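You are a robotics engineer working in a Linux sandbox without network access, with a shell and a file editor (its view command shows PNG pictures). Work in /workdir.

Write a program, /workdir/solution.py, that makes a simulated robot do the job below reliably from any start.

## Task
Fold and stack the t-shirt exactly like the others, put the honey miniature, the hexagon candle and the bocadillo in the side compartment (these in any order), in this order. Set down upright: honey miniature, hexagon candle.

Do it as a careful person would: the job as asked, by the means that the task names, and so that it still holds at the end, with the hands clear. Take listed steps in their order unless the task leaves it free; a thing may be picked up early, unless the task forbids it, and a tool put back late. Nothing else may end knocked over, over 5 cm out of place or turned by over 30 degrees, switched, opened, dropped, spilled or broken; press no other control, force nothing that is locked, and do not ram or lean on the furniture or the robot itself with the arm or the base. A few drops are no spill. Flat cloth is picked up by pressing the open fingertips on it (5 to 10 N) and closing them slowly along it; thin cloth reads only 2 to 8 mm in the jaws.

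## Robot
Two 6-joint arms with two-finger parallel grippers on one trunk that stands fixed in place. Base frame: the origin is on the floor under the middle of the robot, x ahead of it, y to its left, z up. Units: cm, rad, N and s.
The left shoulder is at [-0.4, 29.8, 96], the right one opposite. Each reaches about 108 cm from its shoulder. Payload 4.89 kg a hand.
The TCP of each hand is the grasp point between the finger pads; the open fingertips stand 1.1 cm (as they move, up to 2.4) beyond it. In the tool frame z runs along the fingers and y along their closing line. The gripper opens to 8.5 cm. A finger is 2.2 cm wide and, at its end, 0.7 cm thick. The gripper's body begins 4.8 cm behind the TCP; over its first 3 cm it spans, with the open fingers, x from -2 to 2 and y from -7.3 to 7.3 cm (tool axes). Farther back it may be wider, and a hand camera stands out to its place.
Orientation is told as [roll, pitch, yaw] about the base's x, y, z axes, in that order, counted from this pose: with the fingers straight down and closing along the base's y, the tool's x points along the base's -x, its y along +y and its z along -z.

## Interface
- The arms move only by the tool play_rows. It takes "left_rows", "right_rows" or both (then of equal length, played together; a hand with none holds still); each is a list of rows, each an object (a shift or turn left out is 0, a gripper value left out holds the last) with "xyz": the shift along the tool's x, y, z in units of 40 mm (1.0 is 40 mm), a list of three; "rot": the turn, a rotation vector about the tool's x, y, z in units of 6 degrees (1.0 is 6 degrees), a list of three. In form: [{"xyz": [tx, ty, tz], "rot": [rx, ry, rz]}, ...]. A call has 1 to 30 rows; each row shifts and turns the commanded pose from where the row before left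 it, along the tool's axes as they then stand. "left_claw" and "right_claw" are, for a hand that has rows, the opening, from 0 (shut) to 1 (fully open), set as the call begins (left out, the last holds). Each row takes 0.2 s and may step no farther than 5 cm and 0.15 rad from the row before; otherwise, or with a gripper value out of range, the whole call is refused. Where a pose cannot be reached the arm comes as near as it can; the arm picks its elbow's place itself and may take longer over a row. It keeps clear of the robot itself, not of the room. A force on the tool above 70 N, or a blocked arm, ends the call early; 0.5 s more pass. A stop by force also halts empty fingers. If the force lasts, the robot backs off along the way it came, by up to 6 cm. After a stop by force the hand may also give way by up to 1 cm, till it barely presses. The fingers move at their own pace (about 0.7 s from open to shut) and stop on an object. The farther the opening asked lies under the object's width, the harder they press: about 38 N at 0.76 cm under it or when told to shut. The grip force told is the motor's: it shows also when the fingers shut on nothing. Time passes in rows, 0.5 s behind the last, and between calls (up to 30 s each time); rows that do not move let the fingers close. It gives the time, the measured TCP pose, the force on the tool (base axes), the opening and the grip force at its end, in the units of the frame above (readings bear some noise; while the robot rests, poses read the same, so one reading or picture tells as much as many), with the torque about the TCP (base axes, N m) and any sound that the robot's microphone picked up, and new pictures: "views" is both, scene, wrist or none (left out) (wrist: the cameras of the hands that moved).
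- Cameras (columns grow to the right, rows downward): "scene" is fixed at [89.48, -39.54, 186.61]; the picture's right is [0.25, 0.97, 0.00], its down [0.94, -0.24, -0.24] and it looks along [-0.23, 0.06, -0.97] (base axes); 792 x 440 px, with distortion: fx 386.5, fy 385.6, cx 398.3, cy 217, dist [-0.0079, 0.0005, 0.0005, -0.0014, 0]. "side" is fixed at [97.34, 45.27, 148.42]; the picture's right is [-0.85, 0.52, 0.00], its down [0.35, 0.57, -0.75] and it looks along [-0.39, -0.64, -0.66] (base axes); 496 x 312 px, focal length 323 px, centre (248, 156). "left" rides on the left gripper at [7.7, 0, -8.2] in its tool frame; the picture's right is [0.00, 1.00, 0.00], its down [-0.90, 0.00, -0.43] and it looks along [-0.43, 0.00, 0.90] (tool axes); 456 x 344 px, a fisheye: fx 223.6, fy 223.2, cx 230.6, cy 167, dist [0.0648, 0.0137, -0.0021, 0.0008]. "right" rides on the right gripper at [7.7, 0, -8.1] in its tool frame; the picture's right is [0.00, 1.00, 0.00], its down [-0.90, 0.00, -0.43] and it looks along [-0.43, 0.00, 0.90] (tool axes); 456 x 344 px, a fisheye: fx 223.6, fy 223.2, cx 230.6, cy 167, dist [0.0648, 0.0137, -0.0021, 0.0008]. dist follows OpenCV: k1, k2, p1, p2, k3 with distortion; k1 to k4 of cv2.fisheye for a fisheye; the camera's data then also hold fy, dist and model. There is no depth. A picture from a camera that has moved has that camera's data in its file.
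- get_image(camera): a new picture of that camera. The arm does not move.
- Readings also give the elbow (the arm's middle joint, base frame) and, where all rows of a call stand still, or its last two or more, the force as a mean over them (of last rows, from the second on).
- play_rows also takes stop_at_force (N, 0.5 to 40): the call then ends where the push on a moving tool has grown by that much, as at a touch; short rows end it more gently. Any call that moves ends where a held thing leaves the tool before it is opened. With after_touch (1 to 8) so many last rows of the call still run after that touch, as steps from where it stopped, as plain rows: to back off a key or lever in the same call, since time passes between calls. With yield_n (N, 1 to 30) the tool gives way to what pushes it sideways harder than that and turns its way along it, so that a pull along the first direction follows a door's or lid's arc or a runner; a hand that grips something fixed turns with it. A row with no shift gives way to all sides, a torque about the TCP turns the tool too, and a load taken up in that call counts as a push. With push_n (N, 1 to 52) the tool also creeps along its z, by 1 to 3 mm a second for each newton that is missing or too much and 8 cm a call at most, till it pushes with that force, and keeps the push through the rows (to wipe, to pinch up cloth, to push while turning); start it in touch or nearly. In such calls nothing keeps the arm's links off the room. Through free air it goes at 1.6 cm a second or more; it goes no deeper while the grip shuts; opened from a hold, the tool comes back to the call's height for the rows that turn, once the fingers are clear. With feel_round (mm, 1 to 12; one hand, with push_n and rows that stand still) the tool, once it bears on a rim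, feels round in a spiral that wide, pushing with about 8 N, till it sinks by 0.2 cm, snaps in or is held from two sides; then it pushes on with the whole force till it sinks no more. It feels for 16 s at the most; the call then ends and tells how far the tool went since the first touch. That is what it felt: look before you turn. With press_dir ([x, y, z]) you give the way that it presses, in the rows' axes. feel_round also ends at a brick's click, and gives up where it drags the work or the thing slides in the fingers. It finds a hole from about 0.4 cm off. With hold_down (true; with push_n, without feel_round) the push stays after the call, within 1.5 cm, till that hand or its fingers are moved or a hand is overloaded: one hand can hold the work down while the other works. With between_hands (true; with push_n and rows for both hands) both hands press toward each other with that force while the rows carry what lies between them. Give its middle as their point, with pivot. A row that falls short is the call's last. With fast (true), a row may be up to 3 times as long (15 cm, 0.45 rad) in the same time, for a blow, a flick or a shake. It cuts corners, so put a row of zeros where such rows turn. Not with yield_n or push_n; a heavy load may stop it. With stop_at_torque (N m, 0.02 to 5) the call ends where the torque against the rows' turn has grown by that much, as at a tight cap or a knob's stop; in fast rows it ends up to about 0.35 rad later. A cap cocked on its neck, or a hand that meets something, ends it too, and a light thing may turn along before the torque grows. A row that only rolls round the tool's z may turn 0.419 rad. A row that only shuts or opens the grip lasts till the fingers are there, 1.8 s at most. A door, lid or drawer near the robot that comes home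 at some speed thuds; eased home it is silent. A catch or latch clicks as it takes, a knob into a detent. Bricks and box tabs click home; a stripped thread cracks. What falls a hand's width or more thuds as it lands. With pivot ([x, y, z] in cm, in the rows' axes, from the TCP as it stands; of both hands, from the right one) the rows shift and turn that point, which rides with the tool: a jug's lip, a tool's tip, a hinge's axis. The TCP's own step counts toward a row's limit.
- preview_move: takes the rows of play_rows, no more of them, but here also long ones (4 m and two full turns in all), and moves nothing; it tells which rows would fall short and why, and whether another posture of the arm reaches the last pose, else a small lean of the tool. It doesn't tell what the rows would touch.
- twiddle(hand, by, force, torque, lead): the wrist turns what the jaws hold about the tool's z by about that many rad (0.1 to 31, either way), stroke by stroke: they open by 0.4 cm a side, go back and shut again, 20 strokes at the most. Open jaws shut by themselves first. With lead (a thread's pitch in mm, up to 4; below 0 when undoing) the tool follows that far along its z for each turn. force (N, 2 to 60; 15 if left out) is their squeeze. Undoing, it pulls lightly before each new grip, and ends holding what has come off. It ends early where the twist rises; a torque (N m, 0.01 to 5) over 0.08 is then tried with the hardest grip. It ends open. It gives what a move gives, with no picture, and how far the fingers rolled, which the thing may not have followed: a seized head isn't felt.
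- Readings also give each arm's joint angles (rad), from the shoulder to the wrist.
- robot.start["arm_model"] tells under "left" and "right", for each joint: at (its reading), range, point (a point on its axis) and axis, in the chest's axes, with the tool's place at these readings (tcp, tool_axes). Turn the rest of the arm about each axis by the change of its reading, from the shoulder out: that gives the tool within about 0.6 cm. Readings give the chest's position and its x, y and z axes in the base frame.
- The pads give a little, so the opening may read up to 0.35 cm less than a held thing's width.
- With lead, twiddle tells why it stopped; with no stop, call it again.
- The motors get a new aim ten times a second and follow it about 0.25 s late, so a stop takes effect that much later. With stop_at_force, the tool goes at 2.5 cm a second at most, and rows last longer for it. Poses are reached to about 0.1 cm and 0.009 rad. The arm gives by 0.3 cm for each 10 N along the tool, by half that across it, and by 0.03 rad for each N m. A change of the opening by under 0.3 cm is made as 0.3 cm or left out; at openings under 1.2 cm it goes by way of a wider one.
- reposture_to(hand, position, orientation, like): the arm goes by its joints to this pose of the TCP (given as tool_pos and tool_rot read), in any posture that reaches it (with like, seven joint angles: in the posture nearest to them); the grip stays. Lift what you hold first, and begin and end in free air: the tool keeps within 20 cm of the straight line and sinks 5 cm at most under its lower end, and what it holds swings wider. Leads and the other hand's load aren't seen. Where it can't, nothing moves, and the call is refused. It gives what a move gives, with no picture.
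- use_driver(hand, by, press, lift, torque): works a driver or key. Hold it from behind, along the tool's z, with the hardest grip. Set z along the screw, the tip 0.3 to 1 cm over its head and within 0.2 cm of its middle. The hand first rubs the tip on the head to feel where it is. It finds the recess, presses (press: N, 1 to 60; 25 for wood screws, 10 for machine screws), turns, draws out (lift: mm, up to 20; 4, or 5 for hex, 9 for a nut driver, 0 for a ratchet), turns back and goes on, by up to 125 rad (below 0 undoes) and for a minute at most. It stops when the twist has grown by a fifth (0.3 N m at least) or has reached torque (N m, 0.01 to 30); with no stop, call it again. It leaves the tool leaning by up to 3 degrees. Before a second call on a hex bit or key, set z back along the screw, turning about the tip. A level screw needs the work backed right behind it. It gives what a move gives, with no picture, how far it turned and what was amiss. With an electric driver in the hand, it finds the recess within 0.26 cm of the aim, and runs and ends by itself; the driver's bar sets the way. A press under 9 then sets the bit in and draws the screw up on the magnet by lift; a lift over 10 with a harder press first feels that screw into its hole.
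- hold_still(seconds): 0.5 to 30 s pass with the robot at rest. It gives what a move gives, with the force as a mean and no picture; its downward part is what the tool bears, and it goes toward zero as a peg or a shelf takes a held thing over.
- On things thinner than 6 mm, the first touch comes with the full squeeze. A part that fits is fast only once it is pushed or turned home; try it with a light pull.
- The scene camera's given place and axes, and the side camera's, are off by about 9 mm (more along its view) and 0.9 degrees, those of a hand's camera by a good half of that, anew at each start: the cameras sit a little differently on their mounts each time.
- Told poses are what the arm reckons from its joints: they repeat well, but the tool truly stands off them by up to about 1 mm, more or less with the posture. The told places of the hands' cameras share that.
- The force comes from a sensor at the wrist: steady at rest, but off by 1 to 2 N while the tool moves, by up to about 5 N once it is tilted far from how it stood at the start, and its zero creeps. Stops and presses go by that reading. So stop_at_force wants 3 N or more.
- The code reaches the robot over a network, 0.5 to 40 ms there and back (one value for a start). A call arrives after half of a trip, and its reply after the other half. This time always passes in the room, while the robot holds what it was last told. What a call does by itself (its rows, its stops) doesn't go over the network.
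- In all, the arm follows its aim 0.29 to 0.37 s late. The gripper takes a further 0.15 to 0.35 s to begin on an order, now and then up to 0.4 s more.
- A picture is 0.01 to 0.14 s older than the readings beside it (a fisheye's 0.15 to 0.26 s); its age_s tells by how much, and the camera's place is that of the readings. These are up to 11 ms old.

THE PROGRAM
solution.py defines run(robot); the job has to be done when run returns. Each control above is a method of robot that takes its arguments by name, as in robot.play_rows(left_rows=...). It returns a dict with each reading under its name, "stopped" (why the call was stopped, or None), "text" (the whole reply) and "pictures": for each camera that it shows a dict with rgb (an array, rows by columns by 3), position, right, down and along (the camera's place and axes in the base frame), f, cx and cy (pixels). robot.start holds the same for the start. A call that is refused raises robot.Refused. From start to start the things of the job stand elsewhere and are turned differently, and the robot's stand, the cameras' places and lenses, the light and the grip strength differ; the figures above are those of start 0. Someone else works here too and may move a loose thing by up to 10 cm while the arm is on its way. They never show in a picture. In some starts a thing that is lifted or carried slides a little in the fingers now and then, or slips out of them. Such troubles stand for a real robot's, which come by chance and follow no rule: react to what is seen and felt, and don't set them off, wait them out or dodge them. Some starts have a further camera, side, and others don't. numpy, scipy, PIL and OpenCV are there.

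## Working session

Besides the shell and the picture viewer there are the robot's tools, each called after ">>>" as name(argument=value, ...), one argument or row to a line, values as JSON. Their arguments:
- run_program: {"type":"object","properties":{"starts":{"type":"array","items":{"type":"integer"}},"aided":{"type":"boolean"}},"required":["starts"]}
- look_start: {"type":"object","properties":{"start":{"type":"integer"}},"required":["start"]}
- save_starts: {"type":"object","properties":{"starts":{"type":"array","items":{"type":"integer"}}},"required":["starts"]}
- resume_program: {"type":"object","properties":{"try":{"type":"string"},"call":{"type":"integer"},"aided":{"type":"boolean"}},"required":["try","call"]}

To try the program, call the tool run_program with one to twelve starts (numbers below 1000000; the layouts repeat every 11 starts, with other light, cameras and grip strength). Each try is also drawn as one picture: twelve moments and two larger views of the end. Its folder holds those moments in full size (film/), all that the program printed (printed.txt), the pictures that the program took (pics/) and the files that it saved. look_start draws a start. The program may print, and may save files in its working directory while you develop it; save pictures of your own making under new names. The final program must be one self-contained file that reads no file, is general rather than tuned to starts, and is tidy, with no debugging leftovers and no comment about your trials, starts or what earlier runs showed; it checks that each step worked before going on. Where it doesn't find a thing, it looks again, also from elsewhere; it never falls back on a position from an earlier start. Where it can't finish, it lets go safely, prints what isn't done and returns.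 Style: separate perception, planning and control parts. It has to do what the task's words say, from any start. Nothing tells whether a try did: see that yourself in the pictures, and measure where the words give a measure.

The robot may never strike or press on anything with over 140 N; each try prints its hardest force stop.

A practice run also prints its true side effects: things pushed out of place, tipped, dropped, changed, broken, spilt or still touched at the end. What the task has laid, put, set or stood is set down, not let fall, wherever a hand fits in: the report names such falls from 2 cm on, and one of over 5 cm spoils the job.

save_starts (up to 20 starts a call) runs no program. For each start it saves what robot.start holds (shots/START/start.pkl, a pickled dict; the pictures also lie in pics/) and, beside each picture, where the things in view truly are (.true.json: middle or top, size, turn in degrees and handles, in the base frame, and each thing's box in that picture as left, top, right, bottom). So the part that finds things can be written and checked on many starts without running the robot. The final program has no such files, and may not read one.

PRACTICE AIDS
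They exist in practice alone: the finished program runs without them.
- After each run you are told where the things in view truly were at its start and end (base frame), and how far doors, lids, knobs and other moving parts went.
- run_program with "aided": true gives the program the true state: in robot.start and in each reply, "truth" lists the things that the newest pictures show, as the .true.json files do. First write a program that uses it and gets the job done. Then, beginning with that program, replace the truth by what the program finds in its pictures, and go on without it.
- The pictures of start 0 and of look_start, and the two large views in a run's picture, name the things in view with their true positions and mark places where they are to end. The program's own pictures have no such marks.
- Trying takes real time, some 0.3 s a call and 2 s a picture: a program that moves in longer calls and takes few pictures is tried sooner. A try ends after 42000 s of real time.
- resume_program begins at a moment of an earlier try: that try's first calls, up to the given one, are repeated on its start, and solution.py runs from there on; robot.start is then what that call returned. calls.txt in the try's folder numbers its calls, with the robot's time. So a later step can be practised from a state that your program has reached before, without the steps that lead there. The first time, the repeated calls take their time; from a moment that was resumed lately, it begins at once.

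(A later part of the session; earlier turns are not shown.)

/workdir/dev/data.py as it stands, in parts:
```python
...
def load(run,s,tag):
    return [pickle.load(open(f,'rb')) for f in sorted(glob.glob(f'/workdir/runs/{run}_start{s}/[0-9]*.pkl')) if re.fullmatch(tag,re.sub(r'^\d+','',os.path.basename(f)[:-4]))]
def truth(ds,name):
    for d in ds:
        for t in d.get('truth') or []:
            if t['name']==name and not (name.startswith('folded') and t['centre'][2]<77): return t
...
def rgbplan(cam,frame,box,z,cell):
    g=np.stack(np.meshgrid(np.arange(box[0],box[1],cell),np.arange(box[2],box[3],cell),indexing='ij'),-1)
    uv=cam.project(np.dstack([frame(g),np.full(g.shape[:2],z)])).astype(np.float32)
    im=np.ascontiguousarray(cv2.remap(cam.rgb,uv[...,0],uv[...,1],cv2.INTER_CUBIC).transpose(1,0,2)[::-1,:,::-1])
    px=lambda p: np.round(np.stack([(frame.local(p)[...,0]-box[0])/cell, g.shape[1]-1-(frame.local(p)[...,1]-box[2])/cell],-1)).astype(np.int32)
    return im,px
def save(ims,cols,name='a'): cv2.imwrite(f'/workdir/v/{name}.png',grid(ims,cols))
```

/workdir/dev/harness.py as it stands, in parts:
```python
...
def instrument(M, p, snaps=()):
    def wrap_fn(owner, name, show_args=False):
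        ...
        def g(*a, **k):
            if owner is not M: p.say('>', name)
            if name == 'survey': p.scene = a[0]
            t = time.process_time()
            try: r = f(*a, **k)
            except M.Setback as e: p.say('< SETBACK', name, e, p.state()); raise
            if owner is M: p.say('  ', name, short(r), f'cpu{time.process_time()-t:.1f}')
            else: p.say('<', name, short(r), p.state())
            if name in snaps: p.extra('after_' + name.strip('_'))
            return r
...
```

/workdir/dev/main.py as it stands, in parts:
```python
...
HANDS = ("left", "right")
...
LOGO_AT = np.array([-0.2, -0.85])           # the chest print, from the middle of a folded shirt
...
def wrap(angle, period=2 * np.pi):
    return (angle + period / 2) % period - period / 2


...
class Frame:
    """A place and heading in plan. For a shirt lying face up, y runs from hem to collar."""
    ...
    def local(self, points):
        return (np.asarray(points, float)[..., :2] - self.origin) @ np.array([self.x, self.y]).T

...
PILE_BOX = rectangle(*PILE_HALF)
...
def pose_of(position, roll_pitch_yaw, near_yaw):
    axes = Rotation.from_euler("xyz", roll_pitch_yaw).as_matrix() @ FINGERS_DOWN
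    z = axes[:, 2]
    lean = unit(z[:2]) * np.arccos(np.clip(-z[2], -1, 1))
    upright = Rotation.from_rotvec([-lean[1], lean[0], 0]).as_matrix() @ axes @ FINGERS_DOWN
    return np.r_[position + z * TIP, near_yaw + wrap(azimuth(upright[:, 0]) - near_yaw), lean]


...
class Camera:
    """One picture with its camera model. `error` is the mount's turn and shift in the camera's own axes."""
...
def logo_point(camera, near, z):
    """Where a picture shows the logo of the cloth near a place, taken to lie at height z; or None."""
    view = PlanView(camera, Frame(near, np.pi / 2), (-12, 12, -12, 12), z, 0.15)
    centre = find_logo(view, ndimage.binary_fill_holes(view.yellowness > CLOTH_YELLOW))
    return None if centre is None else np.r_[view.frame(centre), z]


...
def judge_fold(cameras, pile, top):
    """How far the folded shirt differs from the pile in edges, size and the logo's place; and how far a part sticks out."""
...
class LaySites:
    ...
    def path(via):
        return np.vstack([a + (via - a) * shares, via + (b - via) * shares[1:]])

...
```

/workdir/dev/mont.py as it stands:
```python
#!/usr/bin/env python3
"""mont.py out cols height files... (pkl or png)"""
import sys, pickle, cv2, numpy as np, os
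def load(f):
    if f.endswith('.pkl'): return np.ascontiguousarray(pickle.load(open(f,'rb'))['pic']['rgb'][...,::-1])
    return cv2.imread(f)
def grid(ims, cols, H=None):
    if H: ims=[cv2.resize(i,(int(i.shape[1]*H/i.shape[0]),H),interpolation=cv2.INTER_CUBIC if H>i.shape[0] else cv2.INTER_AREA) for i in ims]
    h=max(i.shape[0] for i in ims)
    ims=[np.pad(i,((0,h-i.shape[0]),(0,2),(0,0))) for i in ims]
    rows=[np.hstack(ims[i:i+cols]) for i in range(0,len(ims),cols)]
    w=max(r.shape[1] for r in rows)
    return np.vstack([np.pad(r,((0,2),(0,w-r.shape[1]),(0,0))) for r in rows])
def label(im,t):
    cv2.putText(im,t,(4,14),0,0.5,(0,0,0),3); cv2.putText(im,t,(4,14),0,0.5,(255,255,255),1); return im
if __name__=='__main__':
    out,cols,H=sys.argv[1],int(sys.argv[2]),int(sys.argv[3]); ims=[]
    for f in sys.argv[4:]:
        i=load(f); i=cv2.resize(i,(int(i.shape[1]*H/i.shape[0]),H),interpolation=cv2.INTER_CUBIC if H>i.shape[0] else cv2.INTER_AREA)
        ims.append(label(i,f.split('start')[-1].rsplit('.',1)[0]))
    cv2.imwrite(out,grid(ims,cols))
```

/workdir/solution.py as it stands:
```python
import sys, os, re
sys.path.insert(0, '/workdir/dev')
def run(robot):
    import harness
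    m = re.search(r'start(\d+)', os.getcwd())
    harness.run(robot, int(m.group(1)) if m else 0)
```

```bash
cd /workdir/dev; cp solution_025.py ../solution.py; for s in 4400 4401 4402 4403 4404 4405 4406 4407 4408 4409 4410 4413; do echo == $s; grep -h "judge_fold\|SETBACK\|fit_collar\| span \|< _catch_lowest\|!!\|end$" ../runs/026_start$s/log.txt | sed 's/ L\[.*//; s/ cpu.*//; s/^#[0-9]* //; s/ r[0-9]*\]/]/; s/  */ /g' | cut -c1-110 | tr '\n' ';' | sed 's/< _catch_lowest/C/g; s/fit_collar (F([^)]*)/col/g; s/< SETBACK/SB/g'; echo; tail -1 ../runs/026_start$s/log.txt; done
```

```text
== 4400
[110s] C 47.5;[115s] span 48.0;[125s] col 0.188 True);[144s] span 31.0;[173s] span 13.9;[195s] judge_fold [1.3 1.35 1.18 0.91];[195s] SB check_fold forced rejection;[237s] C 47;[262s] C 41.4;[267s] span 46.5;[267s] SB lay_out the hands do not hold the ends of its diagonal;[294s] C 45.8;[300s] span 48.0;[308s] col 0.691 False);[311s] col 0.702 False);[311s] SB check_lay its shoulders do not lie flat;[337s] C 43;[362s] C 47.4;[368s] span 48.0;[377s] col 0.242 True);[397s] span 32.0;[428s] span 13.1;[450s] judge_fold [0.7 0.65 0.96 0.89];[560s] end;
#341 [560s r13511] end
== 4401
[117s] C 47.9;[124s] span 51.0;[133s] col 0.236 True);[152s] span 31.0;[182s] span 13.9;[206s] judge_fold [0.45 0.4 1.11 0.89];[206s] SB check_fold forced rejection;[242s] C 46.6;[270s] C 43.8;[276s] span 48.0;[286s] col 0.466 False);[289s] col 0.481 False);[289s] SB check_lay its shoulders do not lie flat;[313s] C 43.4;[319s] span 48.0;[328s] col 0.247 True);[356s] span 32.0;[385s] span 13.1;[409s] judge_fold [0.7 0.15 1.41 1.14];[528s] end;
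#322 [528s r12744] end
== 4402
[120s] C 47.5;[126s] span 49.5;[135s] col 0.161 True);[154s] span 30.0;[195s] span 12.4;[219s] judge_fold [0.05 0.35 1.3 0.65];[219s] SB check_fold forced rejection;[267s] C 45.8;[294s] C 43.8;[299s] span 48.0;[308s] col 0.442 True);[331s] span 32.0;[344s] SB fold_sides its halves do not lie on one another;[412s] C 31.4;[437s] C 42.2;[443s] span 49.5;[452s] col 0.399 True);[474s] span 32.0;[506s] span 13.9;[529s] judge_fold [1.2 0.4 2.13 1.41];[640s] end;
#388 [640s r16160] end
== 4403
[95s] C 47.1;[101s] span 48.0;[110s] col 0.215 True);[129s] span 31.0;[160s] span 13.1;[183s] judge_fold [0.8 1.1 0.94 0.65];[183s] SB check_fold forced rejection;[225s] C 47;[254s] C 44.6;[259s] span 46.5;[259s] SB lay_out the hands do not hold the ends of its diagonal;[284s] C 43.4;[289s] span 46.5;[301s] SB lay_out the hands do not hold the ends of its diagonal;[362s] C 29.4;[388s] C 45.4;[395s] span 49.5;[405s] col 0.234 True);[427s] span 32.0;[456s] span 13.1;[481s] judge_fold [0.7 1.15 1.51 0.87];[576s] end;
#348 [576s r15172] end
== 4404
[99s] C 47.9;[106s] span 49.5;[115s] col 0.219 True);[136s] span 32.0;[166s] span 13.1;[191s] judge_fold [0.3 0.85 1.12 0.66];[191s] SB check_fold forced rejection;[232s] C 46.6;[261s] C 42.2;[266s] span 46.5;[266s] SB lay_out the hands do not hold the ends of its diagonal;[291s] C 42.2;[318s] C 45.8;[325s] span 49.5;[335s] col 0.256 True);[357s] span 32.0;[386s] span 13.1;[411s] judge_fold [0.3 0.6 1.5 0.93];[500s] end;
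#299 [500s r12602] end
== 4405
[98s] C 47.9;[105s] span 49.5;[115s] col 0.177 True);[136s] span 32.0;[168s] span 13.1;[192s] judge_fold [0.55 0.6 1.1 0.89];[192s] SB check_fold forced rejection;[233s] C 47.4;[259s] C 43.8;[265s] span 46.5;[265s] SB lay_out the hands do not hold the ends of its diagonal;[289s] C 41.4;[314s] C 43;[321s] span 48.0;[330s] col 0.28 True);[367s] span 32.0;[382s] SB fold_sides the chest print does not show on the doubled shirt;[452s] C 37;[481s] C 44.6;[488s] span 49.5;[497s] col 0.654 False);[501s] col 0.653 False);[501s] SB check_lay its shoulders do not lie flat;[501s] SB take_up dev limit;[501s] SB take_up dev limit;[501s] SB take_up dev limit;[501s] SB take_up dev limit;[501s] SB take_up dev limit;[501s] SB take_up dev limit;[501s] !! REFUSED put_down the controller broke the call off; the robot may have moved;[526s] end;
#317 [526s r15140] end
== 4406
[93s] C 48.7;[100s] span 49.5;[109s] col 0.167 True);[128s] span 32.0;[157s] span 13.1;[180s] judge_fold [0.8 0.6 1.38 0.64];[180s] SB check_fold forced rejection;[218s] C 46.2;[242s] C 41.4;[247s] span 46.5;[247s] SB lay_out the hands do not hold the ends of its diagonal;[272s] C 46.6;[278s] span 48.0;[287s] col 0.339 True);[311s] span 32.0;[340s] span 13.9;[363s] judge_fold [0.3 0.35 1.59 0.9 ];[456s] end;
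#290 [456s r10055] end
== 4407
[120s] C 48.3;[124s] SB lay_out the cloth slipped out;[143s] C 49;[148s] span 48.0;[158s] col 0.141 True);[177s] span 32.0;[206s] span 13.9;[229s] judge_fold [0.3 0.6 1.55 0.65];[229s] SB check_fold forced rejection;[268s] C 46.6;[298s] C 44.6;[304s] span 48.0;[313s] col 0.371 True);[342s] span 31.0;[371s] span 13.1;[396s] judge_fold [1.2 1.4 1.16 1.1 ];[509s] end;
#306 [509s r11469] end
== 4408
[97s] C 49.1;[104s] span 49.5;[113s] col 0.307 True);[133s] span 32.0;[162s] span 13.1;[186s] judge_fold [0.3 0.35 1.21 0.64];[186s] SB check_fold forced rejection;[226s] C 46.6;[252s] C 43;[257s] span 46.5;[257s] SB lay_out the hands do not hold the ends of its diagonal;[282s] C 41.8;[307s] C 43;[313s] span 48.0;[322s] col 0.246 True);[358s] span 32.0;[388s] span 13.1;[411s] judge_fold [0.3 0.85 1.17 0.66];[502s] end;
#316 [502s r13179] end
== 4409
[108s] C 47.9;[113s] span 49.5;[122s] col 0.157 True);[141s] span 32.0;[168s] span 13.1;[190s] judge_fold [0.45 0.4 1.19 0.9 ];[190s] SB check_fold forced rejection;[229s] C 47.8;[255s] C 41;[260s] span 46.5;[260s] SB lay_out the hands do not hold the ends of its diagonal;[285s] C 41.4;[311s] C 44.2;[317s] span 48.0;[327s] col 0.445 True);[348s] span 32.0;[361s] SB fold_sides its halves do not lie on one another;[380s] SB take_up it could not be taken up;[400s] SB take_up it could not be taken up;[447s] C 50.6;[470s] C 45;[474s] span 46.5;[486s] SB lay_out the hands do not hold the ends of its diagonal;[486s] SB take_up dev limit;[486s] SB take_up dev limit;[486s] SB take_up dev limit;[486s] SB take_up dev limit;[522s] end;
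#333 [522s r12611] end
== 4410
[117s] C 49.5;[123s] span 49.5;[132s] col 0.174 True);[151s] span 31.0;[182s] span 13.9;[205s] judge_fold [0.45 0.35 1.07 0.63];[205s] SB check_fold forced rejection;[250s] C 46.6;[275s] C 42.2;[280s] span 46.5;[280s] SB lay_out the hands do not hold the ends of its diagonal;[306s] C 43.4;[311s] span 48.0;[320s] col 0.35 True);[340s] span 31.0;[369s] span 13.1;[392s] judge_fold [1.2 1.15 1.62 1.37];[506s] end;
#304 [506s r11616] end
== 4413
[116s] C 47.5;[122s] span 49.5;[131s] col 0.179 True);[151s] span 32.0;[182s] span 13.9;[205s] judge_fold [1.05 0.9 1.66 1.14];[205s] SB check_fold forced rejection;[252s] C 46.2;[276s] C 43;[280s] span 46.5;[280s] SB lay_out the hands do not hold the ends of its diagonal;[304s] C 43.4;[309s] span 48.0;[318s] col 0.489 False);[321s] col 0.385 True);[328s] !! pinch left hand out of reach, approached as far as the arm can: row 10 (row 10: the arm would meet t;[328s] SB take_shoulders an arm fell short of its aim;[371s] C 47;[394s] C 44.6;[400s] span 49.5;[409s] col 0.274 True);[429s] span 31.0;[460s] span 13.1;[484s] judge_fold [1.05 1.15 1.82 1.39];[595s] end;
#360 [595s r14366] end
```

```bash
cd /workdir/dev; cat data.py; ls ../runs/026_start4405/*.pkl | xargs -n1 basename | tr '\n' ' '; cat > t83.py <<'E'
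from main import *; from data import *
import sys
ims=[]
for dd in sorted(glob.glob(f'/workdir/runs/{sys.argv[1]}_start*')):
    s=dd.split('start')[-1]; D=load(sys.argv[1],s,'check_fold_right')
    for d in D[::2]:
        P=Frame(*d['pile']); c=Camera(d['pic'],d['error']); top=d['pile_z']
        im,px=rgbplan(c,P,(-15,15,-16,16),top+1.5,.125); cv2.polylines(im,[px(P(PILE_BOX))],True,(255,0,0)); ims.append(label(im,str(s)))
save(ims,6)
E
python t83.py 026
```

```text
import glob, pickle, os, re, cv2, numpy as np
from mont import grid, label
np.set_printoptions(precision=2, suppress=True, linewidth=200)
S13=(44,45,134,47,48,49,50,51,52,53,54,145)
def load(run,s,tag):
    return [pickle.load(open(f,'rb')) for f in sorted(glob.glob(f'/workdir/runs/{run}_start{s}/[0-9]*.pkl')) if re.fullmatch(tag,re.sub(r'^\d+','',os.path.basename(f)[:-4]))]
def truth(ds,name):
    for d in ds:
        for t in d.get('truth') or []:
            if t['name']==name and not (name.startswith('folded') and t['centre'][2]<77): return t
def show(f,lo,hi): return cv2.applyColorMap(np.clip((f.T[::-1]-lo)/(hi-lo)*255,0,255).astype(np.uint8),cv2.COLORMAP_TURBO)
def rgbplan(cam,frame,box,z,cell):
    g=np.stack(np.meshgrid(np.arange(box[0],box[1],cell),np.arange(box[2],box[3],cell),indexing='ij'),-1)
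    uv=cam.project(np.dstack([frame(g),np.full(g.shape[:2],z)])).astype(np.float32)
    im=np.ascontiguousarray(cv2.remap(cam.rgb,uv[...,0],uv[...,1],cv2.INTER_CUBIC).transpose(1,0,2)[::-1,:,::-1])
    px=lambda p: np.round(np.stack([(frame.local(p)[...,0]-box[0])/cell, g.shape[1]-1-(frame.local(p)[...,1]-box[2])/cell],-1)).astype(np.int32)
    return im,px
def save(ims,cols,name='a'): cv2.imwrite(f'/workdir/v/{name}.png',grid(ims,cols))
000overlooks_scene.pkl 001overlooks_right.pkl 002overlooks_left.pkl 003overlooks_side.pkl 004measure_pile_right.pkl 005measure_pile_right.pkl 006measure_pile_right.pkl 007measure_pile_right.pkl 008measure_pile_right.pkl 009measure_pile_right.pkl 010measure_pile_right.pkl 011measure_pile_right.pkl 012measure_pile_left.pkl 013measure_pile_left.pkl 014measure_pile_left.pkl 015measure_pile_left.pkl 016measure_pile_left.pkl 017measure_pile_left.pkl 018measure_pile_left.pkl 019measure_pile_left.pkl 020find_gifts_right.pkl 021find_gifts_right.pkl 022find_gifts_right.pkl 023overlooks_scene.pkl 024overlooks_right.pkl 025overlooks_left.pkl 026overlooks_side.pkl 027find_shirt_right.pkl 028find_shirt_right.pkl 029catch_lowest_left.pkl 030catch_lowest_left.pkl 031catch_lowest_left.pkl 032catch_lowest_left.pkl 033stretch_lay_out_scene.pkl 034stretch_lay_out_side.pkl 035check_lay_right.pkl 036stretch_lay_double_scene.pkl 037stretch_lay_double_side.pkl 038fold_sides_right.pkl 039stretch_fold_sides_scene.pkl 040stretch_fold_sides_side.pkl 041check_fold_right.pkl 042check_fold_right.pkl 043rejected_scene.pkl 044rejected_side.pkl 045catch_lowest_left.pkl 046catch_lowest_left.pkl 047catch_lowest_left.pkl 048catch_lowest_left.pkl 049catch_lowest_right.pkl 050catch_lowest_right.pkl 051catch_lowest_right.pkl 052catch_lowest_right.pkl 053stretch_lay_out_scene.pkl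 054stretch_lay_out_side.pkl 055catch_lowest_left.pkl 056catch_lowest_left.pkl 057catch_lowest_left.pkl 058catch_lowest_left.pkl 059catch_lowest_right.pkl 060catch_lowest_right.pkl 061catch_lowest_right.pkl 062catch_lowest_right.pkl 063stretch_lay_out_scene.pkl 064stretch_lay_out_side.pkl 065check_lay_right.pkl 066stretch_lay_double_scene.pkl 067stretch_lay_double_side.pkl 068fold_sides_right.pkl 069fold_sides_right.pkl 070overlooks_scene.pkl 071overlooks_right.pkl 072overlooks_left.pkl 073overlooks_side.pkl 074find_shirt_right.pkl 075find_shirt_right.pkl 076overlooks_scene.pkl 077overlooks_right.pkl 078overlooks_left.pkl 079overlooks_side.pkl 080find_shirt_right.pkl 081find_shirt_right.pkl 082catch_lowest_left.pkl 083catch_lowest_left.pkl 084catch_lowest_left.pkl 085catch_lowest_left.pkl 086catch_lowest_left.pkl 087catch_lowest_left.pkl 088catch_lowest_left.pkl 089catch_lowest_left.pkl 090catch_lowest_right.pkl 091catch_lowest_right.pkl 092catch_lowest_right.pkl 093catch_lowest_right.pkl 094stretch_lay_out_scene.pkl 095stretch_lay_out_side.pkl 096check_lay_right.pkl 097check_lay_right.pkl 098end_scene.pkl 099end_side.pkl 
```

View /workdir/v/a.png

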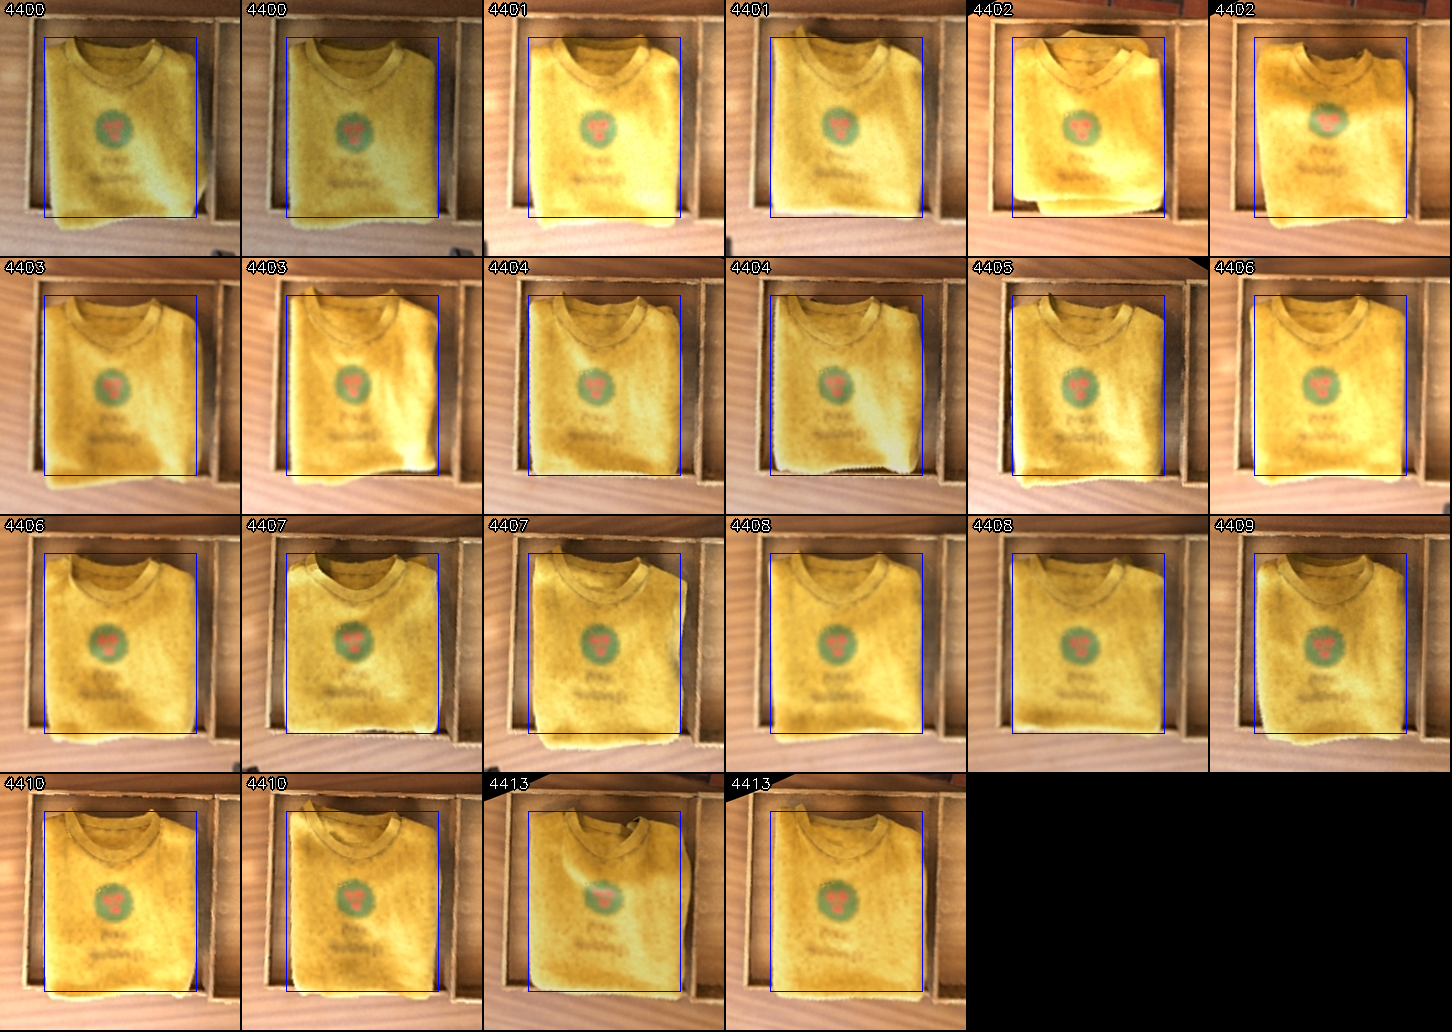

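```bash
cd /workdir/dev; cat > t84.py <<'E'
from main import *; from data import *
import sys
for dd in sorted(glob.glob(f'/workdir/runs/{sys.argv[1]}_start*')):
    s=dd.split('start')[-1]; D=load(sys.argv[1],s,'check_fold_right')
    for a,b in zip(D[::2],D[1::2]):
        P=Frame(*a['pile']); t=truth([a,b],'yellow t-shirt'); c=P.local(np.array(t['corners'])); k=P.local(np.array(t['own_corners']))
        cams=[Camera(d['pic'],d['error']) for d in (a,b)]
        lg=np.mean([P.local(logo_point(cam,P(LOGO_AT),a['pile_z']+2.5)) for cam in cams],0)
        pl=truth([a,b],'folded yellow t-shirt')
        print(s, judge_fold(cams,P,a['pile_z']).round(1),'true', c.min(0).round(1), c.max(0).round(1),'size',np.ptp(c,axis=0).round(1),'top',t['top_z'], t['lies_open'],'logo',lg.round(1),'pile',pl and P.local(pl['centre']).round(1))
E
python t84.py 026; grep -n "" ../runs/026_start4402/log.txt | sed -n '/take_shoulders/,/judge_fold/p' | head -60 | cut -c1-200
```

```text
4400 [1.3 1.4 1.2 0.9] true [ -9.6 -11.6] [9.9 9.7] size [19.5 21.4] top 82.8 0.29 logo [-0.8  0.2] pile [-0.1  0.3]
4400 [0.7 0.6 1.  0.9] true [ -8.8 -11.8] [ 8.9 10.2] size [17.7 22. ] top 82.5 0.27 logo [-0.9 -0.2] pile [-0.1  0.3]
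4401 [0.4 0.4 1.1 0.9] true [ -9.1 -11.5] [8.9 9.9] size [18.  21.5] top 83.0 0.27 logo [-0.8  0.1] pile [-0.   0.9]
4401 [0.7 0.1 1.4 1.1] true [ -9.1 -10.7] [ 8.4 11.2] size [17.5 21.9] top 82.7 0.28 logo [-0.8  0.4] pile [-0.   0.9]
4402 [0.1 0.4 1.3 0.7] true [-9. -9.] [ 8.7 11.3] size [17.7 20.3] top 82.9 0.27 logo [-1.   0.2] pile [ 1.5 -1.5]
4402 [1.2 0.4 2.1 1.4] true [ -8.9 -11.9] [ 8.9 10.1] size [17.8 22. ] top 83.6 0.27 logo [-0.7  1.2] pile [ 1.6 -1.7]
4403 [0.8 1.1 0.9 0.7] true [ -9.9 -11.7] [9.4 9.8] size [19.3 21.4] top 82.9 0.3 logo [-0.9 -0.2] pile [ 0.2 -0.1]
4403 [0.7 1.1 1.5 0.9] true [ -9.  -11.4] [ 9.  10.9] size [18.  22.3] top 83.3 0.29 logo [-1.   0.4] pile [ 0.2 -0.1]
4404 [0.3 0.9 1.1 0.7] true [ -9.1 -10.5] [ 9.  10.3] size [18.1 20.9] top 82.6 0.28 logo [-0.9  0. ] pile [ 0.1 -0.1]
4404 [0.3 0.6 1.5 0.9] true [ -8.5 -10.9] [ 8.5 10.8] size [17.  21.6] top 83.4 0.27 logo [-1.1  0.3] pile [ 0.1 -0.1]
4405 [0.6 0.6 1.1 0.9] true [ -9.9 -11.7] [9.4 9.7] size [19.3 21.4] top 82.9 0.28 logo [-0.8  0.1] pile [ 0.1 -0. ]
4406 [0.8 0.6 1.4 0.6] true [-10.1 -11.1] [9.4 9.8] size [19.4 20.9] top 83.1 0.28 logo [-1.1  0.2] pile [0. 0.]
4406 [0.3 0.4 1.6 0.9] true [ -8.9 -11.4] [ 9.2 10.5] size [18.  21.9] top 82.8 0.28 logo [-1.4  0.2] pile [ 0.1 -0. ]
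4407 [0.3 0.6 1.6 0.7] true [ -9.4 -10.3] [ 8.2 11. ] size [17.6 21.3] top 82.9 0.28 logo [-1.1  0.4] pile [0.1 0.3]
4407 [1.2 1.4 1.2 1.1] true [ -8.3 -11.8] [10.2 11.2] size [18.5 23. ] top 82.7 0.29 logo [-0.6  0.2] pile [0.1 0.3]
4408 [0.3 0.4 1.2 0.6] true [ -9.8 -11. ] [ 9.2 10.1] size [19.  21.1] top 82.7 0.28 logo [-1.  0.] pile [0.1 0.1]
4408 [0.3 0.9 1.2 0.7] true [ -9.9 -10.3] [ 8.6 10. ] size [18.5 20.2] top 82.7 0.27 logo [-1.  0.] pile [0.1 0.1]
4409 [0.4 0.4 1.2 0.9] true [ -8.2 -11.5] [ 9.1 10.2] size [17.2 21.7] top 82.6 0.27 logo [-0.7  0.2] pile [-0.3  0.6]
4410 [0.4 0.4 1.1 0.6] true [ -9.8 -11.8] [ 9.5 10.2] size [19.3 22. ] top 82.7 0.29 logo [-0.8  0. ] pile [-0.1  0. ]
4410 [1.2 1.1 1.6 1.4] true [ -8.5 -11.5] [ 8.7 11.3] size [17.2 22.8] top 83.0 0.28 logo [-0.8  0.6] pile [-0.1  0. ]
4413 [1.1 0.9 1.7 1.1] true [ -9.4 -11.3] [ 8.9 10.5] size [18.3 21.9] top 83.1 0.28 logo [-0.3  0.8] pile [ 1.6 -1.7]
4413 [1.1 1.1 1.8 1.4] true [ -8.9 -11.1] [ 9.1 11.3] size [18.  22.3] top 82.6 0.27 logo [-1.4  0.5] pile [ 1.6 -1.7]
42:#93 [139s r3205] > take_shoulders
43:#93 [139s r3205]    shoulder_pinches {l:(14.5 [73.37 -8.82 74.58 -0.58  0.14  0.03]) r:(14.5 [ 97.7  -24.61  74.58   2.77   0.15   0.05])} cpu0.0
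44:#95 [143s r3225]      press L[73.02 -8.82 77.03] F[-0.5  1.   0.3] w3.44 R[ 97.23 -24.82  77.18] F[-0.5 -2.   5.5] w3.44
45:#96 [144s r3247]      press L[73.01 -8.82 77.  ] F[-1.2  1.4  5.3] w3.44 R[ 97.23 -24.81  77.17] F[-0.4 -2.1  6.3] w3.44
46:#97 [145s r3297]      pinch L[73.03 -8.81 76.99] F[0.  0.7 5.1] w0.2 R[ 97.23 -24.81  77.17] F[-0.5 -1.8  6.2] w3.44
47:#98 [147s r3350]      pinch L[73.02 -8.81 76.99] F[-0.3  0.8  5.2] w0.2 R[ 97.24 -24.82  77.13] F[-1.3 -2.2  6.1] w0.2
48:#99 [150s r3444] < take_shoulders ({l:[14.5  38.11] r:[-14.5   38.11]} {l:8.88e-16 r:0.2}) L[ 78.18  -0.39 118.66] F[ 0.3  0.1 -1. ] w0.2 R[101.46 -16.77 118.18] F[-1.  -4.2  2.8] w0.2
49:#99 [150s r3444] > lay_double
50:#101 [154s r3538]      stretch L[ 62.46  20.79 123.83] F[-0.1  0.7  0.9] w0.2 R[ 66.43 -11.44 123.76] F[-0.4 -0.4 -0.6] w0.2
51:#101 [154s r3538]    span 30.0
52:#107 [164s r3806] < lay_double None L[65.68 21.15 94.21] F[-0.6  1.3 -1.8] w2.48 R[ 69.52 -10.85  94.07] F[-1.  -4.1  4.6] w2.48
53:#107 [164s r3806] > fold_sides
54:#109 [166s r3814]    fit_hamper (F(76.0,17.3,186.1) 0.0409) cpu0.0
55:#109 [166s r3815]    fit_hamper (F(76.0,17.3,186.1) 0.0409) cpu1.0
56:#111 [171s r3874]      press L[85.43 17.53 81.73] F[ 0.2 -0.5  4.6] w5.52 R[71.51 15.57 81.91] F[-0.8 -1.9 10.6] w5.56
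57:#112 [172s r3914]      press L[85.46 17.55 81.64] F[-0.2  0.4  7.7] w5.56 R[71.5  15.61 81.9 ] F[-0.6 -2.7 11.4] w5.56
58:#114 [176s r4097]      pinch L[85.42 17.53 81.99] F[-0.6  0.2  4.2] w0.24 R[71.51 15.61 81.9 ] F[-0.5 -2.8 11.7] w5.56
59:#116 [180s r4312]      pinch L[85.42 17.53 81.99] F[-0.7  0.2  4.1] w0.24 R[71.59 15.53 82.31] F[-0.5 -2.9  9.7] w0.53
60:#121 [186s r4695]      press L[84.67 17.42 81.72] F[-0.8 -0.9  6.1] w5.56 R[71.59 15.53 82.31] F[-0.4 -2.8  9.5] w0.53
61:#122 [187s r4740]      press L[84.72 17.42 81.67] F[-2.1 -0.8  8.6] w5.56 R[71.59 15.53 82.31] F[ 0.1 -2.6  9.1] w0.53
62:#124 [191s r4939]      pinch L[84.74 17.47 82.1 ] F[-1.1  0.4  4.8] w0.43 R[71.58 15.54 82.31] F[ 1.4 -2.5  9.3] w0.53
63:#126 [195s r5136]      stretch L[ 82.19  23.03 115.92] F[-2.1  0.4  0.7] w0.43 R[ 68.86  20.98 115.64] F[ 0.9 -2.2  2.3] w0.53
64:#126 [195s r5136]    span 12.4
65:#132 [204s r5580] > _pat
66:#138 [212s r5737] < _pat None L[86.27  7.17 89.36] F[0.2 0.7 0.8] w3.0 R[70.63  5.13 89.4 ] F[-0.3 -2.5  1.9] w3.0
67:#138 [212s r5737] < fold_sides None L[86.27  7.17 89.36] F[0.2 0.7 0.8] w3.0 R[70.63  5.13 89.4 ] F[-0.3 -2.5  1.9] w3.0
68:#138 [212s r5737] > check_fold
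69:#142 [219s r5783]    judge_fold [0.05 0.35 1.3  0.65] cpu0.1
101:#189 [313s r8898] > take_shoulders
102:#189 [313s r8898]    shoulder_pinches {l:(14.5 [77.03 -4.81 74.58 -0.71  0.14  0.01]) r:(14.5 [ 99.04 -23.69  74.69   2.63   0.24  -0.02])} cpu0.0
103:#191 [316s r8946]      press L[76.82 -4.74 77.19] F[0.  0.9 3.4] w3.44 R[ 98.54 -23.59  77.27] F[ 0.5 -1.3  0.7] w3.4
104:#192 [317s r8982]      press L[76.82 -4.74 77.19] F[-0.1  1.1  4. ] w3.44 R[ 98.53 -23.59  77.25] F[-0.5 -1.   5.4] w3.4
105:#193 [320s r9106]      pinch L[76.78 -4.76 77.15] F[-0.2  0.2  4.3] w0.24 R[ 98.53 -23.59  77.25] F[-0.2 -0.9  5.6] w3.4
106:#194 [322s r9229]      pinch L[76.78 -4.76 77.15] F[-0.2  0.4  4.2] w0.24 R[ 98.64 -23.56  77.25] F[-0.3 -1.9  7.2] w0.24
107:#195 [325s r9391] < take_shoulders ({l:[14.5  38.11] r:[-14.5   38.11]} {l:1.33e-15 r:0.2}) L[ 82.83   2.88 118.91] F[-0.4  1.1  0. ] w0.24 R[103.71 -16.35 118.15] F[-0.4 -4.2  3.6] w0.24
108:#195 [325s r9391] > lay_double
109:#197 [330s r9576]      stretch L[ 62.45  20.74 123.97] F[-0.2  0.7  1.2] w0.24 R[ 66.38 -11.3  123.93] F[-0.6 -1.4 -0.4] w0.24
110:#198 [330s r9611]      stretch L[ 62.4   21.26 123.98] F[0.1 0.  1.5] w0.24 R[ 66.43 -11.8  123.92] F[ 0.  -0.8 -1.2] w0.24
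111:#199 [331s r9644]      stretch L[ 62.37  21.74 124.07] F[ 0.8 -0.2  1.5] w0.24 R[ 66.44 -12.28 123.87] F[ 0.3  0.5 -0.7] w0.24
112:#199 [331s r9644]    span 32.0
113:#205 [341s r10010] < lay_double None L[65.64 22.11 94.4 ] F[-0.9  1.6 -1.8] w2.48 R[ 69.74 -11.81  94.29] F[-1.1 -3.6  4.4] w2.52
114:#205 [341s r10010] > fold_sides
115:#207 [344s r10019]    fit_hamper (F(76.0,17.2,186.1) 0.0544) cpu0.0
116:#207 [344s r10020]    fit_hamper (F(76.0,17.2,186.1) 0.0544) cpu1.2
117:#207 [344s r10020] < SETBACK fold_sides its halves do not lie on one another L[ 50.02  42.66 108.59] F[-0.5  0.7  0.6] w8.52 R[ 70.61   1.74 114.5 ] F[-0.1 -1.  -0.8] w8.52
118:#207 [344s r10023]    working_place F(75.8,17.8,186.1) cpu2.5
119:#207 [344s r10023] > take_up
120:#207 [344s r10023]    loose_pinch (None None) cpu0.0
121:#207 [344s r10023] > find_shirt
122:#212 [350s r10045]    spot_loose_cloth [83. -6.] cpu0.1
123:#216 [356s r10063] < find_shirt ([81.56 -3.9 ] arr(257, 2)) L[ 44.    41.89 130.7 ] F[-1.   0.3  0.2] w8.52 R[ 84.21  -4.63 102.58] F[-0.4 -1.5  0.2] w8.52
124:#216 [356s r10063]    protruding_grip ([90.15  2.65] [-0.71 -0.71] False right) cpu0.0
125:#216 [356s r10063]    loose_pinch (None None) cpu0.0
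126:#216 [356s r10063] > find_shirt
127:#221 [359s r10078]    spot_loose_cloth [83. -7.] cpu0.1
128:#225 [365s r10095] < find_shirt ([81.53 -3.91] arr(257, 2)) L[ 44.   41.9 130.7] F[-1.  -0.2  0.2] w8.52 R[ 84.19  -5.69 102.55] F[-0.6 -0.9 -0.3] w8.52
129:#225 [365s r10095]    protruding_grip ([90.15  2.65] [-0.71 -0.71] False right) cpu0.0
130:#225 [365s r10095]    loose_pinch (right [81.53 -3.91 74.18  0.79 -0.   -0.  ]) cpu0.0
131:#229 [378s r10308]   touch touch_down stopped in row 4 (right hand): the force on the tool changed by as much as was asked; the commanded pose now l L[ 43.99  41.89 130.7 ] F[-0.8  0.4  0.8] w8.52
132:#231 [380s r10389]      press L[ 44.    41.89 130.7 ] F[-0.7 -0.2  1. ] w8.52 R[81.62 -3.89 77.33] F[ 0.6 -1.7  3. ] w4.04
```

```bash
cd /workdir/dev; cat > t85.py <<'E'
from main import *; from data import *
import sys
run=sys.argv[1]
for s in sys.argv[2:]:
    last=None
    for f in sorted(glob.glob(f'/workdir/runs/{run}_start{s}/[0-9]*.pkl')):
        d=pickle.load(open(f,'rb'))
        if 'pile' not in d or not d['truth']: continue
        P=Frame(*d['pile']); o=''
        for t in d['truth']:
            if t['name'].startswith('folded') or t['name']=='gift hamper': o+=f" {t['name'][:6]} {P.local(t['centre']).round(1)} z{t['centre'][2]} a{np.degrees(wrap(np.radians(t['yaw'])-P.angle+np.pi/2,np.pi)):.0f}"
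        if o and o!=last: print(s,os.path.basename(f)[:20],o); last=o
E
python t85.py 026 4402 | head -30; python t85.py 026 4401 | head -8; grep -h "calibrate\|fit_pile\|fit_hamper" ../runs/026_start4402/log.txt | head -8
```

```text
4402 020find_gifts_left.p  folded [0.2 0. ] z78.2 a0 folded [0.5 0.4] z76.1 a-1 gift h [5.  0.1] z76.3 a-1
4402 029find_hamper_left.  folded [-38.6  16.5] z78.2 a13 folded [-39.5  17. ] z76.1 a10 gift h [-35.8  18.5] z76.3 a9
4402 031catch_lowest_left  folded [ 1.5 -1.5] z78.2 a3 folded [ 0.8 -0.8] z76.1 a0
4402 032catch_lowest_left  folded [ 1.5 -1.5] z78.2 a3 folded [ 0.8 -0.8] z76.1 a0 gift h [4.7 0.1] z76.3 a-1
4402 039fold_sides_right.  folded [ 1.5 -1.4] z78.2 a3 folded [ 0.8 -0.8] z76.1 a1 gift h [4.7 0.1] z76.3 a-1
4402 040stretch_fold_side  folded [ 1.5 -1.5] z78.2 a3 folded [ 0.8 -0.8] z76.1 a0 gift h [4.7 0.1] z76.3 a-1
4402 047catch_lowest_left  folded [ 1.6 -1.7] z78.2 a3 folded [ 0.9 -0.9] z76.1 a1
4402 048catch_lowest_left  folded [ 1.6 -1.7] z78.2 a3 folded [ 0.9 -0.9] z76.1 a1 gift h [4.7 0.1] z76.3 a-1
4402 050catch_lowest_righ  folded [ 1.6 -1.7] z78.2 a3 gift h [4.7 0.1] z76.3 a-1 folded [ 0.9 -0.9] z76.1 a1
4402 051catch_lowest_righ  folded [ 1.6 -1.7] z78.2 a3 folded [ 0.9 -0.9] z76.1 a1 gift h [4.7 0.1] z76.3 a-1
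4402 064find_shirt_right.  folded [ 1.6 -1.7] z78.2 a3 folded [ 0.9 -0.9] z76.1 a1
4402 065find_shirt_right.  folded [ 1.6 -1.7] z78.2 a3 folded [ 0.9 -0.9] z76.1 a1 gift h [4.7 0.1] z76.3 a-1
4402 070find_shirt_right.  folded [ 1.6 -1.7] z78.2 a3 folded [ 0.9 -0.9] z76.1 a1
4402 071find_shirt_right.  folded [ 1.6 -1.7] z78.2 a3 folded [ 0.9 -0.9] z76.1 a1 gift h [4.7 0.1] z76.3 a-1
4402 073catch_lowest_left  folded [ 1.6 -1.7] z78.2 a3 folded [ 0.8 -0.9] z76.1 a1
4402 074catch_lowest_left  folded [ 1.6 -1.7] z78.2 a3 folded [ 0.8 -0.9] z76.1 a1 gift h [4.7 0.1] z76.3 a-1
4402 078catch_lowest_left  folded [ 1.6 -1.7] z78.2 a3 folded [ 0.8 -0.9] z76.1 a1
4402 080catch_lowest_righ  folded [ 1.6 -1.7] z78.2 a3 gift h [4.7 0.1] z76.3 a-1 folded [ 0.8 -0.9] z76.1 a1
4402 081catch_lowest_righ  folded [ 1.6 -1.7] z78.2 a3 folded [ 0.8 -0.9] z76.1 a1 gift h [4.7 0.1] z76.3 a-1
4402 090stretch_fold_side  folded [ 1.6 -1.7] z78.2 a3 gift h [4.7 0.1] z76.3 a-1 folded [ 0.8 -0.9] z76.1 a1
4402 092check_fold_right.  folded [ 1.6 -1.7] z78.2 a3 folded [ 0.8 -0.9] z76.1 a1 gift h [4.7 0.1] z76.3 a-1
4402 094find_hamper_left.  folded [ 1.6 -1.7] z78.2 a3 gift h [4.7 0.1] z76.3 a-1 folded [ 0.8 -0.9] z76.1 a1
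4402 097find_gifts_left.p  gift h [4.7 0.2] z76.3 a-1 folded [ 1.6 -1.6] z78.2 a3
4402 098inspect_left.pkl  gift h [4.7 0.2] z76.3 a-1 folded [ 1.6 -1.6] z78.2 a3 folded [ 0.8 -0.8] z76.1 a1
4402 099find_hamper_left.  folded [ 1.6 -1.6] z78.2 a3 gift h [4.7 0.2] z76.3 a-1 folded [ 0.8 -0.8] z76.1 a1
4402 100inspect_left.pkl  gift h [4.7 0.2] z76.3 a-1 folded [ 1.6 -1.6] z78.2 a3 folded [ 0.8 -0.8] z76.1 a1
4402 102find_hamper_left.  folded [ 1.6 -1.6] z78.2 a3 folded [ 0.8 -0.8] z76.1 a1 gift h [4.7 0.2] z76.3 a-1
4402 103inspect_left.pkl  folded [ 1.6 -1.6] z78.2 a3 gift h [4.7 0.1] z76.3 a-1 folded [ 0.8 -0.8] z76.1 a1
4402 106inspect_left.pkl  folded [ 1.5 -1.6] z78.2 a3 gift h [4.6 0.1] z76.3 a-1 folded [ 0.7 -0.8] z76.1 a1
4402 107find_hamper_left.  folded [ 38.4 -24.5] z78.2 a-12 folded [ 38.8 -24. ] z76.1 a-15 gift h [ 41.4 -24.8] z76.3 a-11
4401 020find_gifts_right.  folded [0.1 0.1] z78.2 a-1 folded [0.4 0.3] z76.1 a-2 gift h [ 5. -0.] z76.3 a-2
4401 022find_gifts_right.  gift h [ 5. -0.] z76.3 a-2 folded [0.1 0.1] z78.2 a-1 folded [0.4 0.3] z76.1 a-2
4401 029find_hamper_left.  folded [12.2 -2.9] z78.2 a1 gift h [17.2 -3.1] z76.3 a2 folded [12.6 -2.6] z76.1 a0
4401 030catch_lowest_left  folded [-0.   0.9] z78.2 a-3 folded [0.4 1.2] z76.1 a-4 gift h [4.9 0.4] z76.3 a-2
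4401 050catch_lowest_righ  gift h [4.9 0.4] z76.3 a-2 folded [-0.   0.9] z78.2 a-3 folded [0.4 1.2] z76.1 a-4
4401 051catch_lowest_righ  folded [-0.   0.9] z78.2 a-3 gift h [4.9 0.4] z76.3 a-2 folded [0.4 1.2] z76.1 a-4
4401 052catch_lowest_righ  folded [-0.   0.9] z78.2 a-3 folded [0.4 1.2] z76.1 a-4 gift h [4.9 0.4] z76.3 a-2
4401 058catch_lowest_righ  gift h [4.9 0.4] z76.3 a-2 folded [-0.   0.9] z78.2 a-3 folded [0.4 1.2] z76.1 a-4
#22 [26s r97]    calibrate ([-0.   -0.01 -0.    0.1  -0.12  0.94] [97.31 52.15 78.64]) cpu0.2
#39 [52s r186]    calibrate ([-0.   -0.    0.   -0.12 -0.29 -0.32] [97.38 52.06 78.61]) cpu0.2
#39 [52s r187]    fit_pile (F(96.5,52.3,176.9) 0.189) cpu0.0
#39 [52s r187]    fit_hamper (F(96.5,57.3,176.1) 0.0783) cpu0.1
#70 [106s r1994]    fit_hamper (F(75.8,17.8,186.1) 0.0621) cpu1.2
#91 [135s r3092]    fit_hamper (F(76.4,17.0,187.1) 0.0443) cpu0.0
#91 [135s r3093]    fit_hamper (F(76.4,17.0,187.1) 0.0443) cpu0.9
#109 [166s r3814]    fit_hamper (F(76.0,17.3,186.1) 0.0409) cpu0.0
```

```bash
cd /workdir/dev; cat > t86.py <<'E'
from main import *; from data import *
import sys
run=sys.argv[1]
for dd in sorted(glob.glob(f'/workdir/runs/{run}_start*')):
    s=dd.split('start')[-1]; o=''
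    for d in load(run,s,'stretch_lay_out_scene'):
        t=truth([d],'yellow t-shirt'); st=d['state']
        if not t: o+=' | none'; continue
        k=np.array(t['own_corners']); tips={h:pose_of(np.array(st[h+'_tool_pos']),st[h+'_tool_rot'],0)[:3] for h in HANDS}
        o+=' | '+' '.join(f"{h[0].upper()}{np.linalg.norm(k-tips[h],axis=1).argmin()}:{np.linalg.norm(k-tips[h],axis=1).min():.1f}" for h in HANDS)+f" s{np.linalg.norm(tips['left']-tips['right']):.1f}"
    print(s,o)
E
python t86.py 026; grep -n "would meet\|REFUSED" ../runs/026_start*/log.txt | cut -c1-330; grep -n -i "broke\|would meet" ../runs/026_start44{05,13}/calls.txt | cut -c1-400 | head; for s in 4400 4403 4404; do sed -n '/> lay_out/,/span/p' ../runs/026_start$s/log.txt | grep "stretch\|span" | sed 's/L\[[^]]*\]//; s/R\[[^]]*\]//' | cut -c1-120; done
```

```text
4400  | L1:3.9 R3:0.5 s47.9 | L1:2.7 R3:15.7 s46.4 | L1:2.3 R3:15.8 s47.9 | L1:2.1 R3:1.8 s48.0
4401  | L1:3.1 R3:0.1 s50.9 | L1:3.1 R3:2.7 s47.9 | L1:3.1 R3:2.5 s48.0
4402  | L1:3.5 R3:0.4 s49.4 | L1:4.2 R3:2.5 s47.8 | L1:2.3 R3:2.6 s49.3
4403  | L1:4.6 R3:0.6 s47.8 | L1:1.5 R3:1.7 s46.3 | L1:2.3 R3:1.8 s46.3 | L1:3.0 R3:2.5 s49.3
4404  | L1:3.3 R3:0.7 s49.2 | L1:2.0 R3:1.3 s46.0 | L1:2.0 R3:4.7 s49.3
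4405  | L1:3.1 R3:0.6 s49.3 | L1:3.0 R3:4.3 s46.1 | L1:2.0 R3:2.5 s47.8 | L2:3.9 R0:2.0 s49.3
4406  | L1:3.4 R3:0.1 s49.3 | L1:2.2 R3:2.0 s46.3 | L1:3.2 R3:2.0 s47.8
4407  | L1:3.5 R3:0.2 s47.8 | L1:2.9 R3:2.9 s47.8
4408  | L1:1.8 R3:0.5 s49.4 | L1:1.9 R3:1.6 s46.1 | L1:3.5 R3:3.0 s47.7
4409  | L1:4.4 R3:0.4 s49.3 | L1:2.6 R3:14.8 s46.2 | L1:2.6 R3:2.1 s48.0 | L1:4.2 R3:2.9 s46.5
4410  | L1:4.2 R3:0.1 s49.4 | L1:3.6 R3:5.3 s46.5 | L1:2.8 R3:5.3 s47.9
4413  | L1:2.8 R3:0.3 s49.3 | L1:6.3 R3:3.2 s46.4 | L1:3.4 R3:3.3 s47.9 | L1:2.9 R3:2.0 s49.4
../runs/026_start4405/log.txt:208:#311 [501s r15057]   !! REFUSED put_down the controller broke the call off; the robot may have moved
../runs/026_start4413/log.txt:122:#208 [328s r8689]   !! pinch left hand out of reach, approached as far as the arm can: row 10 (row 10: the arm would meet the other arm; short by 1.0 cm and 0.0 rad)
#81 [114s r2625]      stretch  F[ 0.3 -0.9  0.2] w0.25  F[ 0.   1.9 -0.1] w0.36
#82 [115s r2650]      stretch  F[ 0.6 -2.6  0.3] w0.25  F[ 0.4  2.7 -0.3] w0.36
#82 [115s r2650]    span 48.0
#170 [267s r6574]      stretch  F[-0.1 -2.3  0.8] w0.32  F[-0.4  3.1  0.6] w0.21
#170 [267s r6574]    span 46.5
#188 [299s r7514]      stretch  F[-0.2 -1.2  1.2] w0.36  F[ 0.1  1.8 -0.9] w0.21
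#189 [300s r7536]      stretch  F[ 0.3 -2.1  1. ] w0.36  F[0.1 2.  0.5] w0.21
#189 [300s r7536]    span 48.0
#226 [367s r10182]      stretch  F[-0.1 -0.5  1.2] w0.29  F[ 0.5  0.6 -0.7] w0.25
#227 [368s r10214]      stretch  F[-0.4 -1.1  1.6] w0.29  F[ 0.3  1.6 -0.1] w0.25
#227 [368s r10214]    span 48.0
#71 [100s r1804]      stretch  F[ 1.1 -2.   0.2] w0.26  F[ 0.2 -1.8  0.4] w0.29
#72 [101s r1858]      stretch  F[ 1.  -3.3  0. ] w0.26  F[ 0.3 -1.4  0.3] w0.32
#72 [101s r1858]    span 48.0
#160 [259s r6610]      stretch  F[ 0.8 -4.3 -0.2] w0.29  F[ 0.3 -0.3  0.1] w0.61
#160 [259s r6610]    span 46.5
#178 [289s r7834]      stretch  F[ 1.2 -3.3 -0.2] w0.19  F[ 0.4 -0.6  0.5] w0.61
#178 [289s r7834]    span 46.5
#240 [393s r12464]      stretch  F[ 1.  -1.2  0.4] w0.26  F[ 0.5 -2.3  0. ] w0.26
#241 [394s r12499]      stretch  F[ 0.9 -1.9  0.7] w0.26  F[ 0.6 -2.3  0.2] w0.26
#242 [395s r12534]      stretch  F[ 1.6 -3.  -0.3] w0.26  F[ 0.7 -1.4  0.2] w0.26
#242 [395s r12534]    span 49.5
#71 [104s r2085]      stretch  F[ 1.  -2.5 -0.4] w0.25  F[-0.2  2.5  2.8] w0.4
#72 [105s r2138]      stretch  F[ 1.5 -2.3 -1.2] w0.25  F[-0.1  3.1  2.3] w0.4
#73 [106s r2186]      stretch  F[ 1.9 -2.4 -1.4] w0.25  F[-0.1  3.8  2.9] w0.4
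#73 [106s r2186]    span 49.5
#162 [266s r6662]      stretch  F[ 3.1 -5.2 -0.5] w0.28  F[-1.   6.3  2.8] w0.4
#162 [266s r6662]    span 46.5
#194 [324s r9271]      stretch  F[ 2.4 -0.7 -0.6] w0.25  F[0.3 1.7 2.4] w0.28
#195 [324s r9302]      stretch  F[ 2.3 -1.8 -1.2] w0.25  F[0.2 2.4 2.2] w0.28
#196 [325s r9335]      stretch  F[ 2.4 -2.6 -0.7] w0.25  F[-0.2  3.2  2.4] w0.28
#196 [325s r9335]    span 49.5
```

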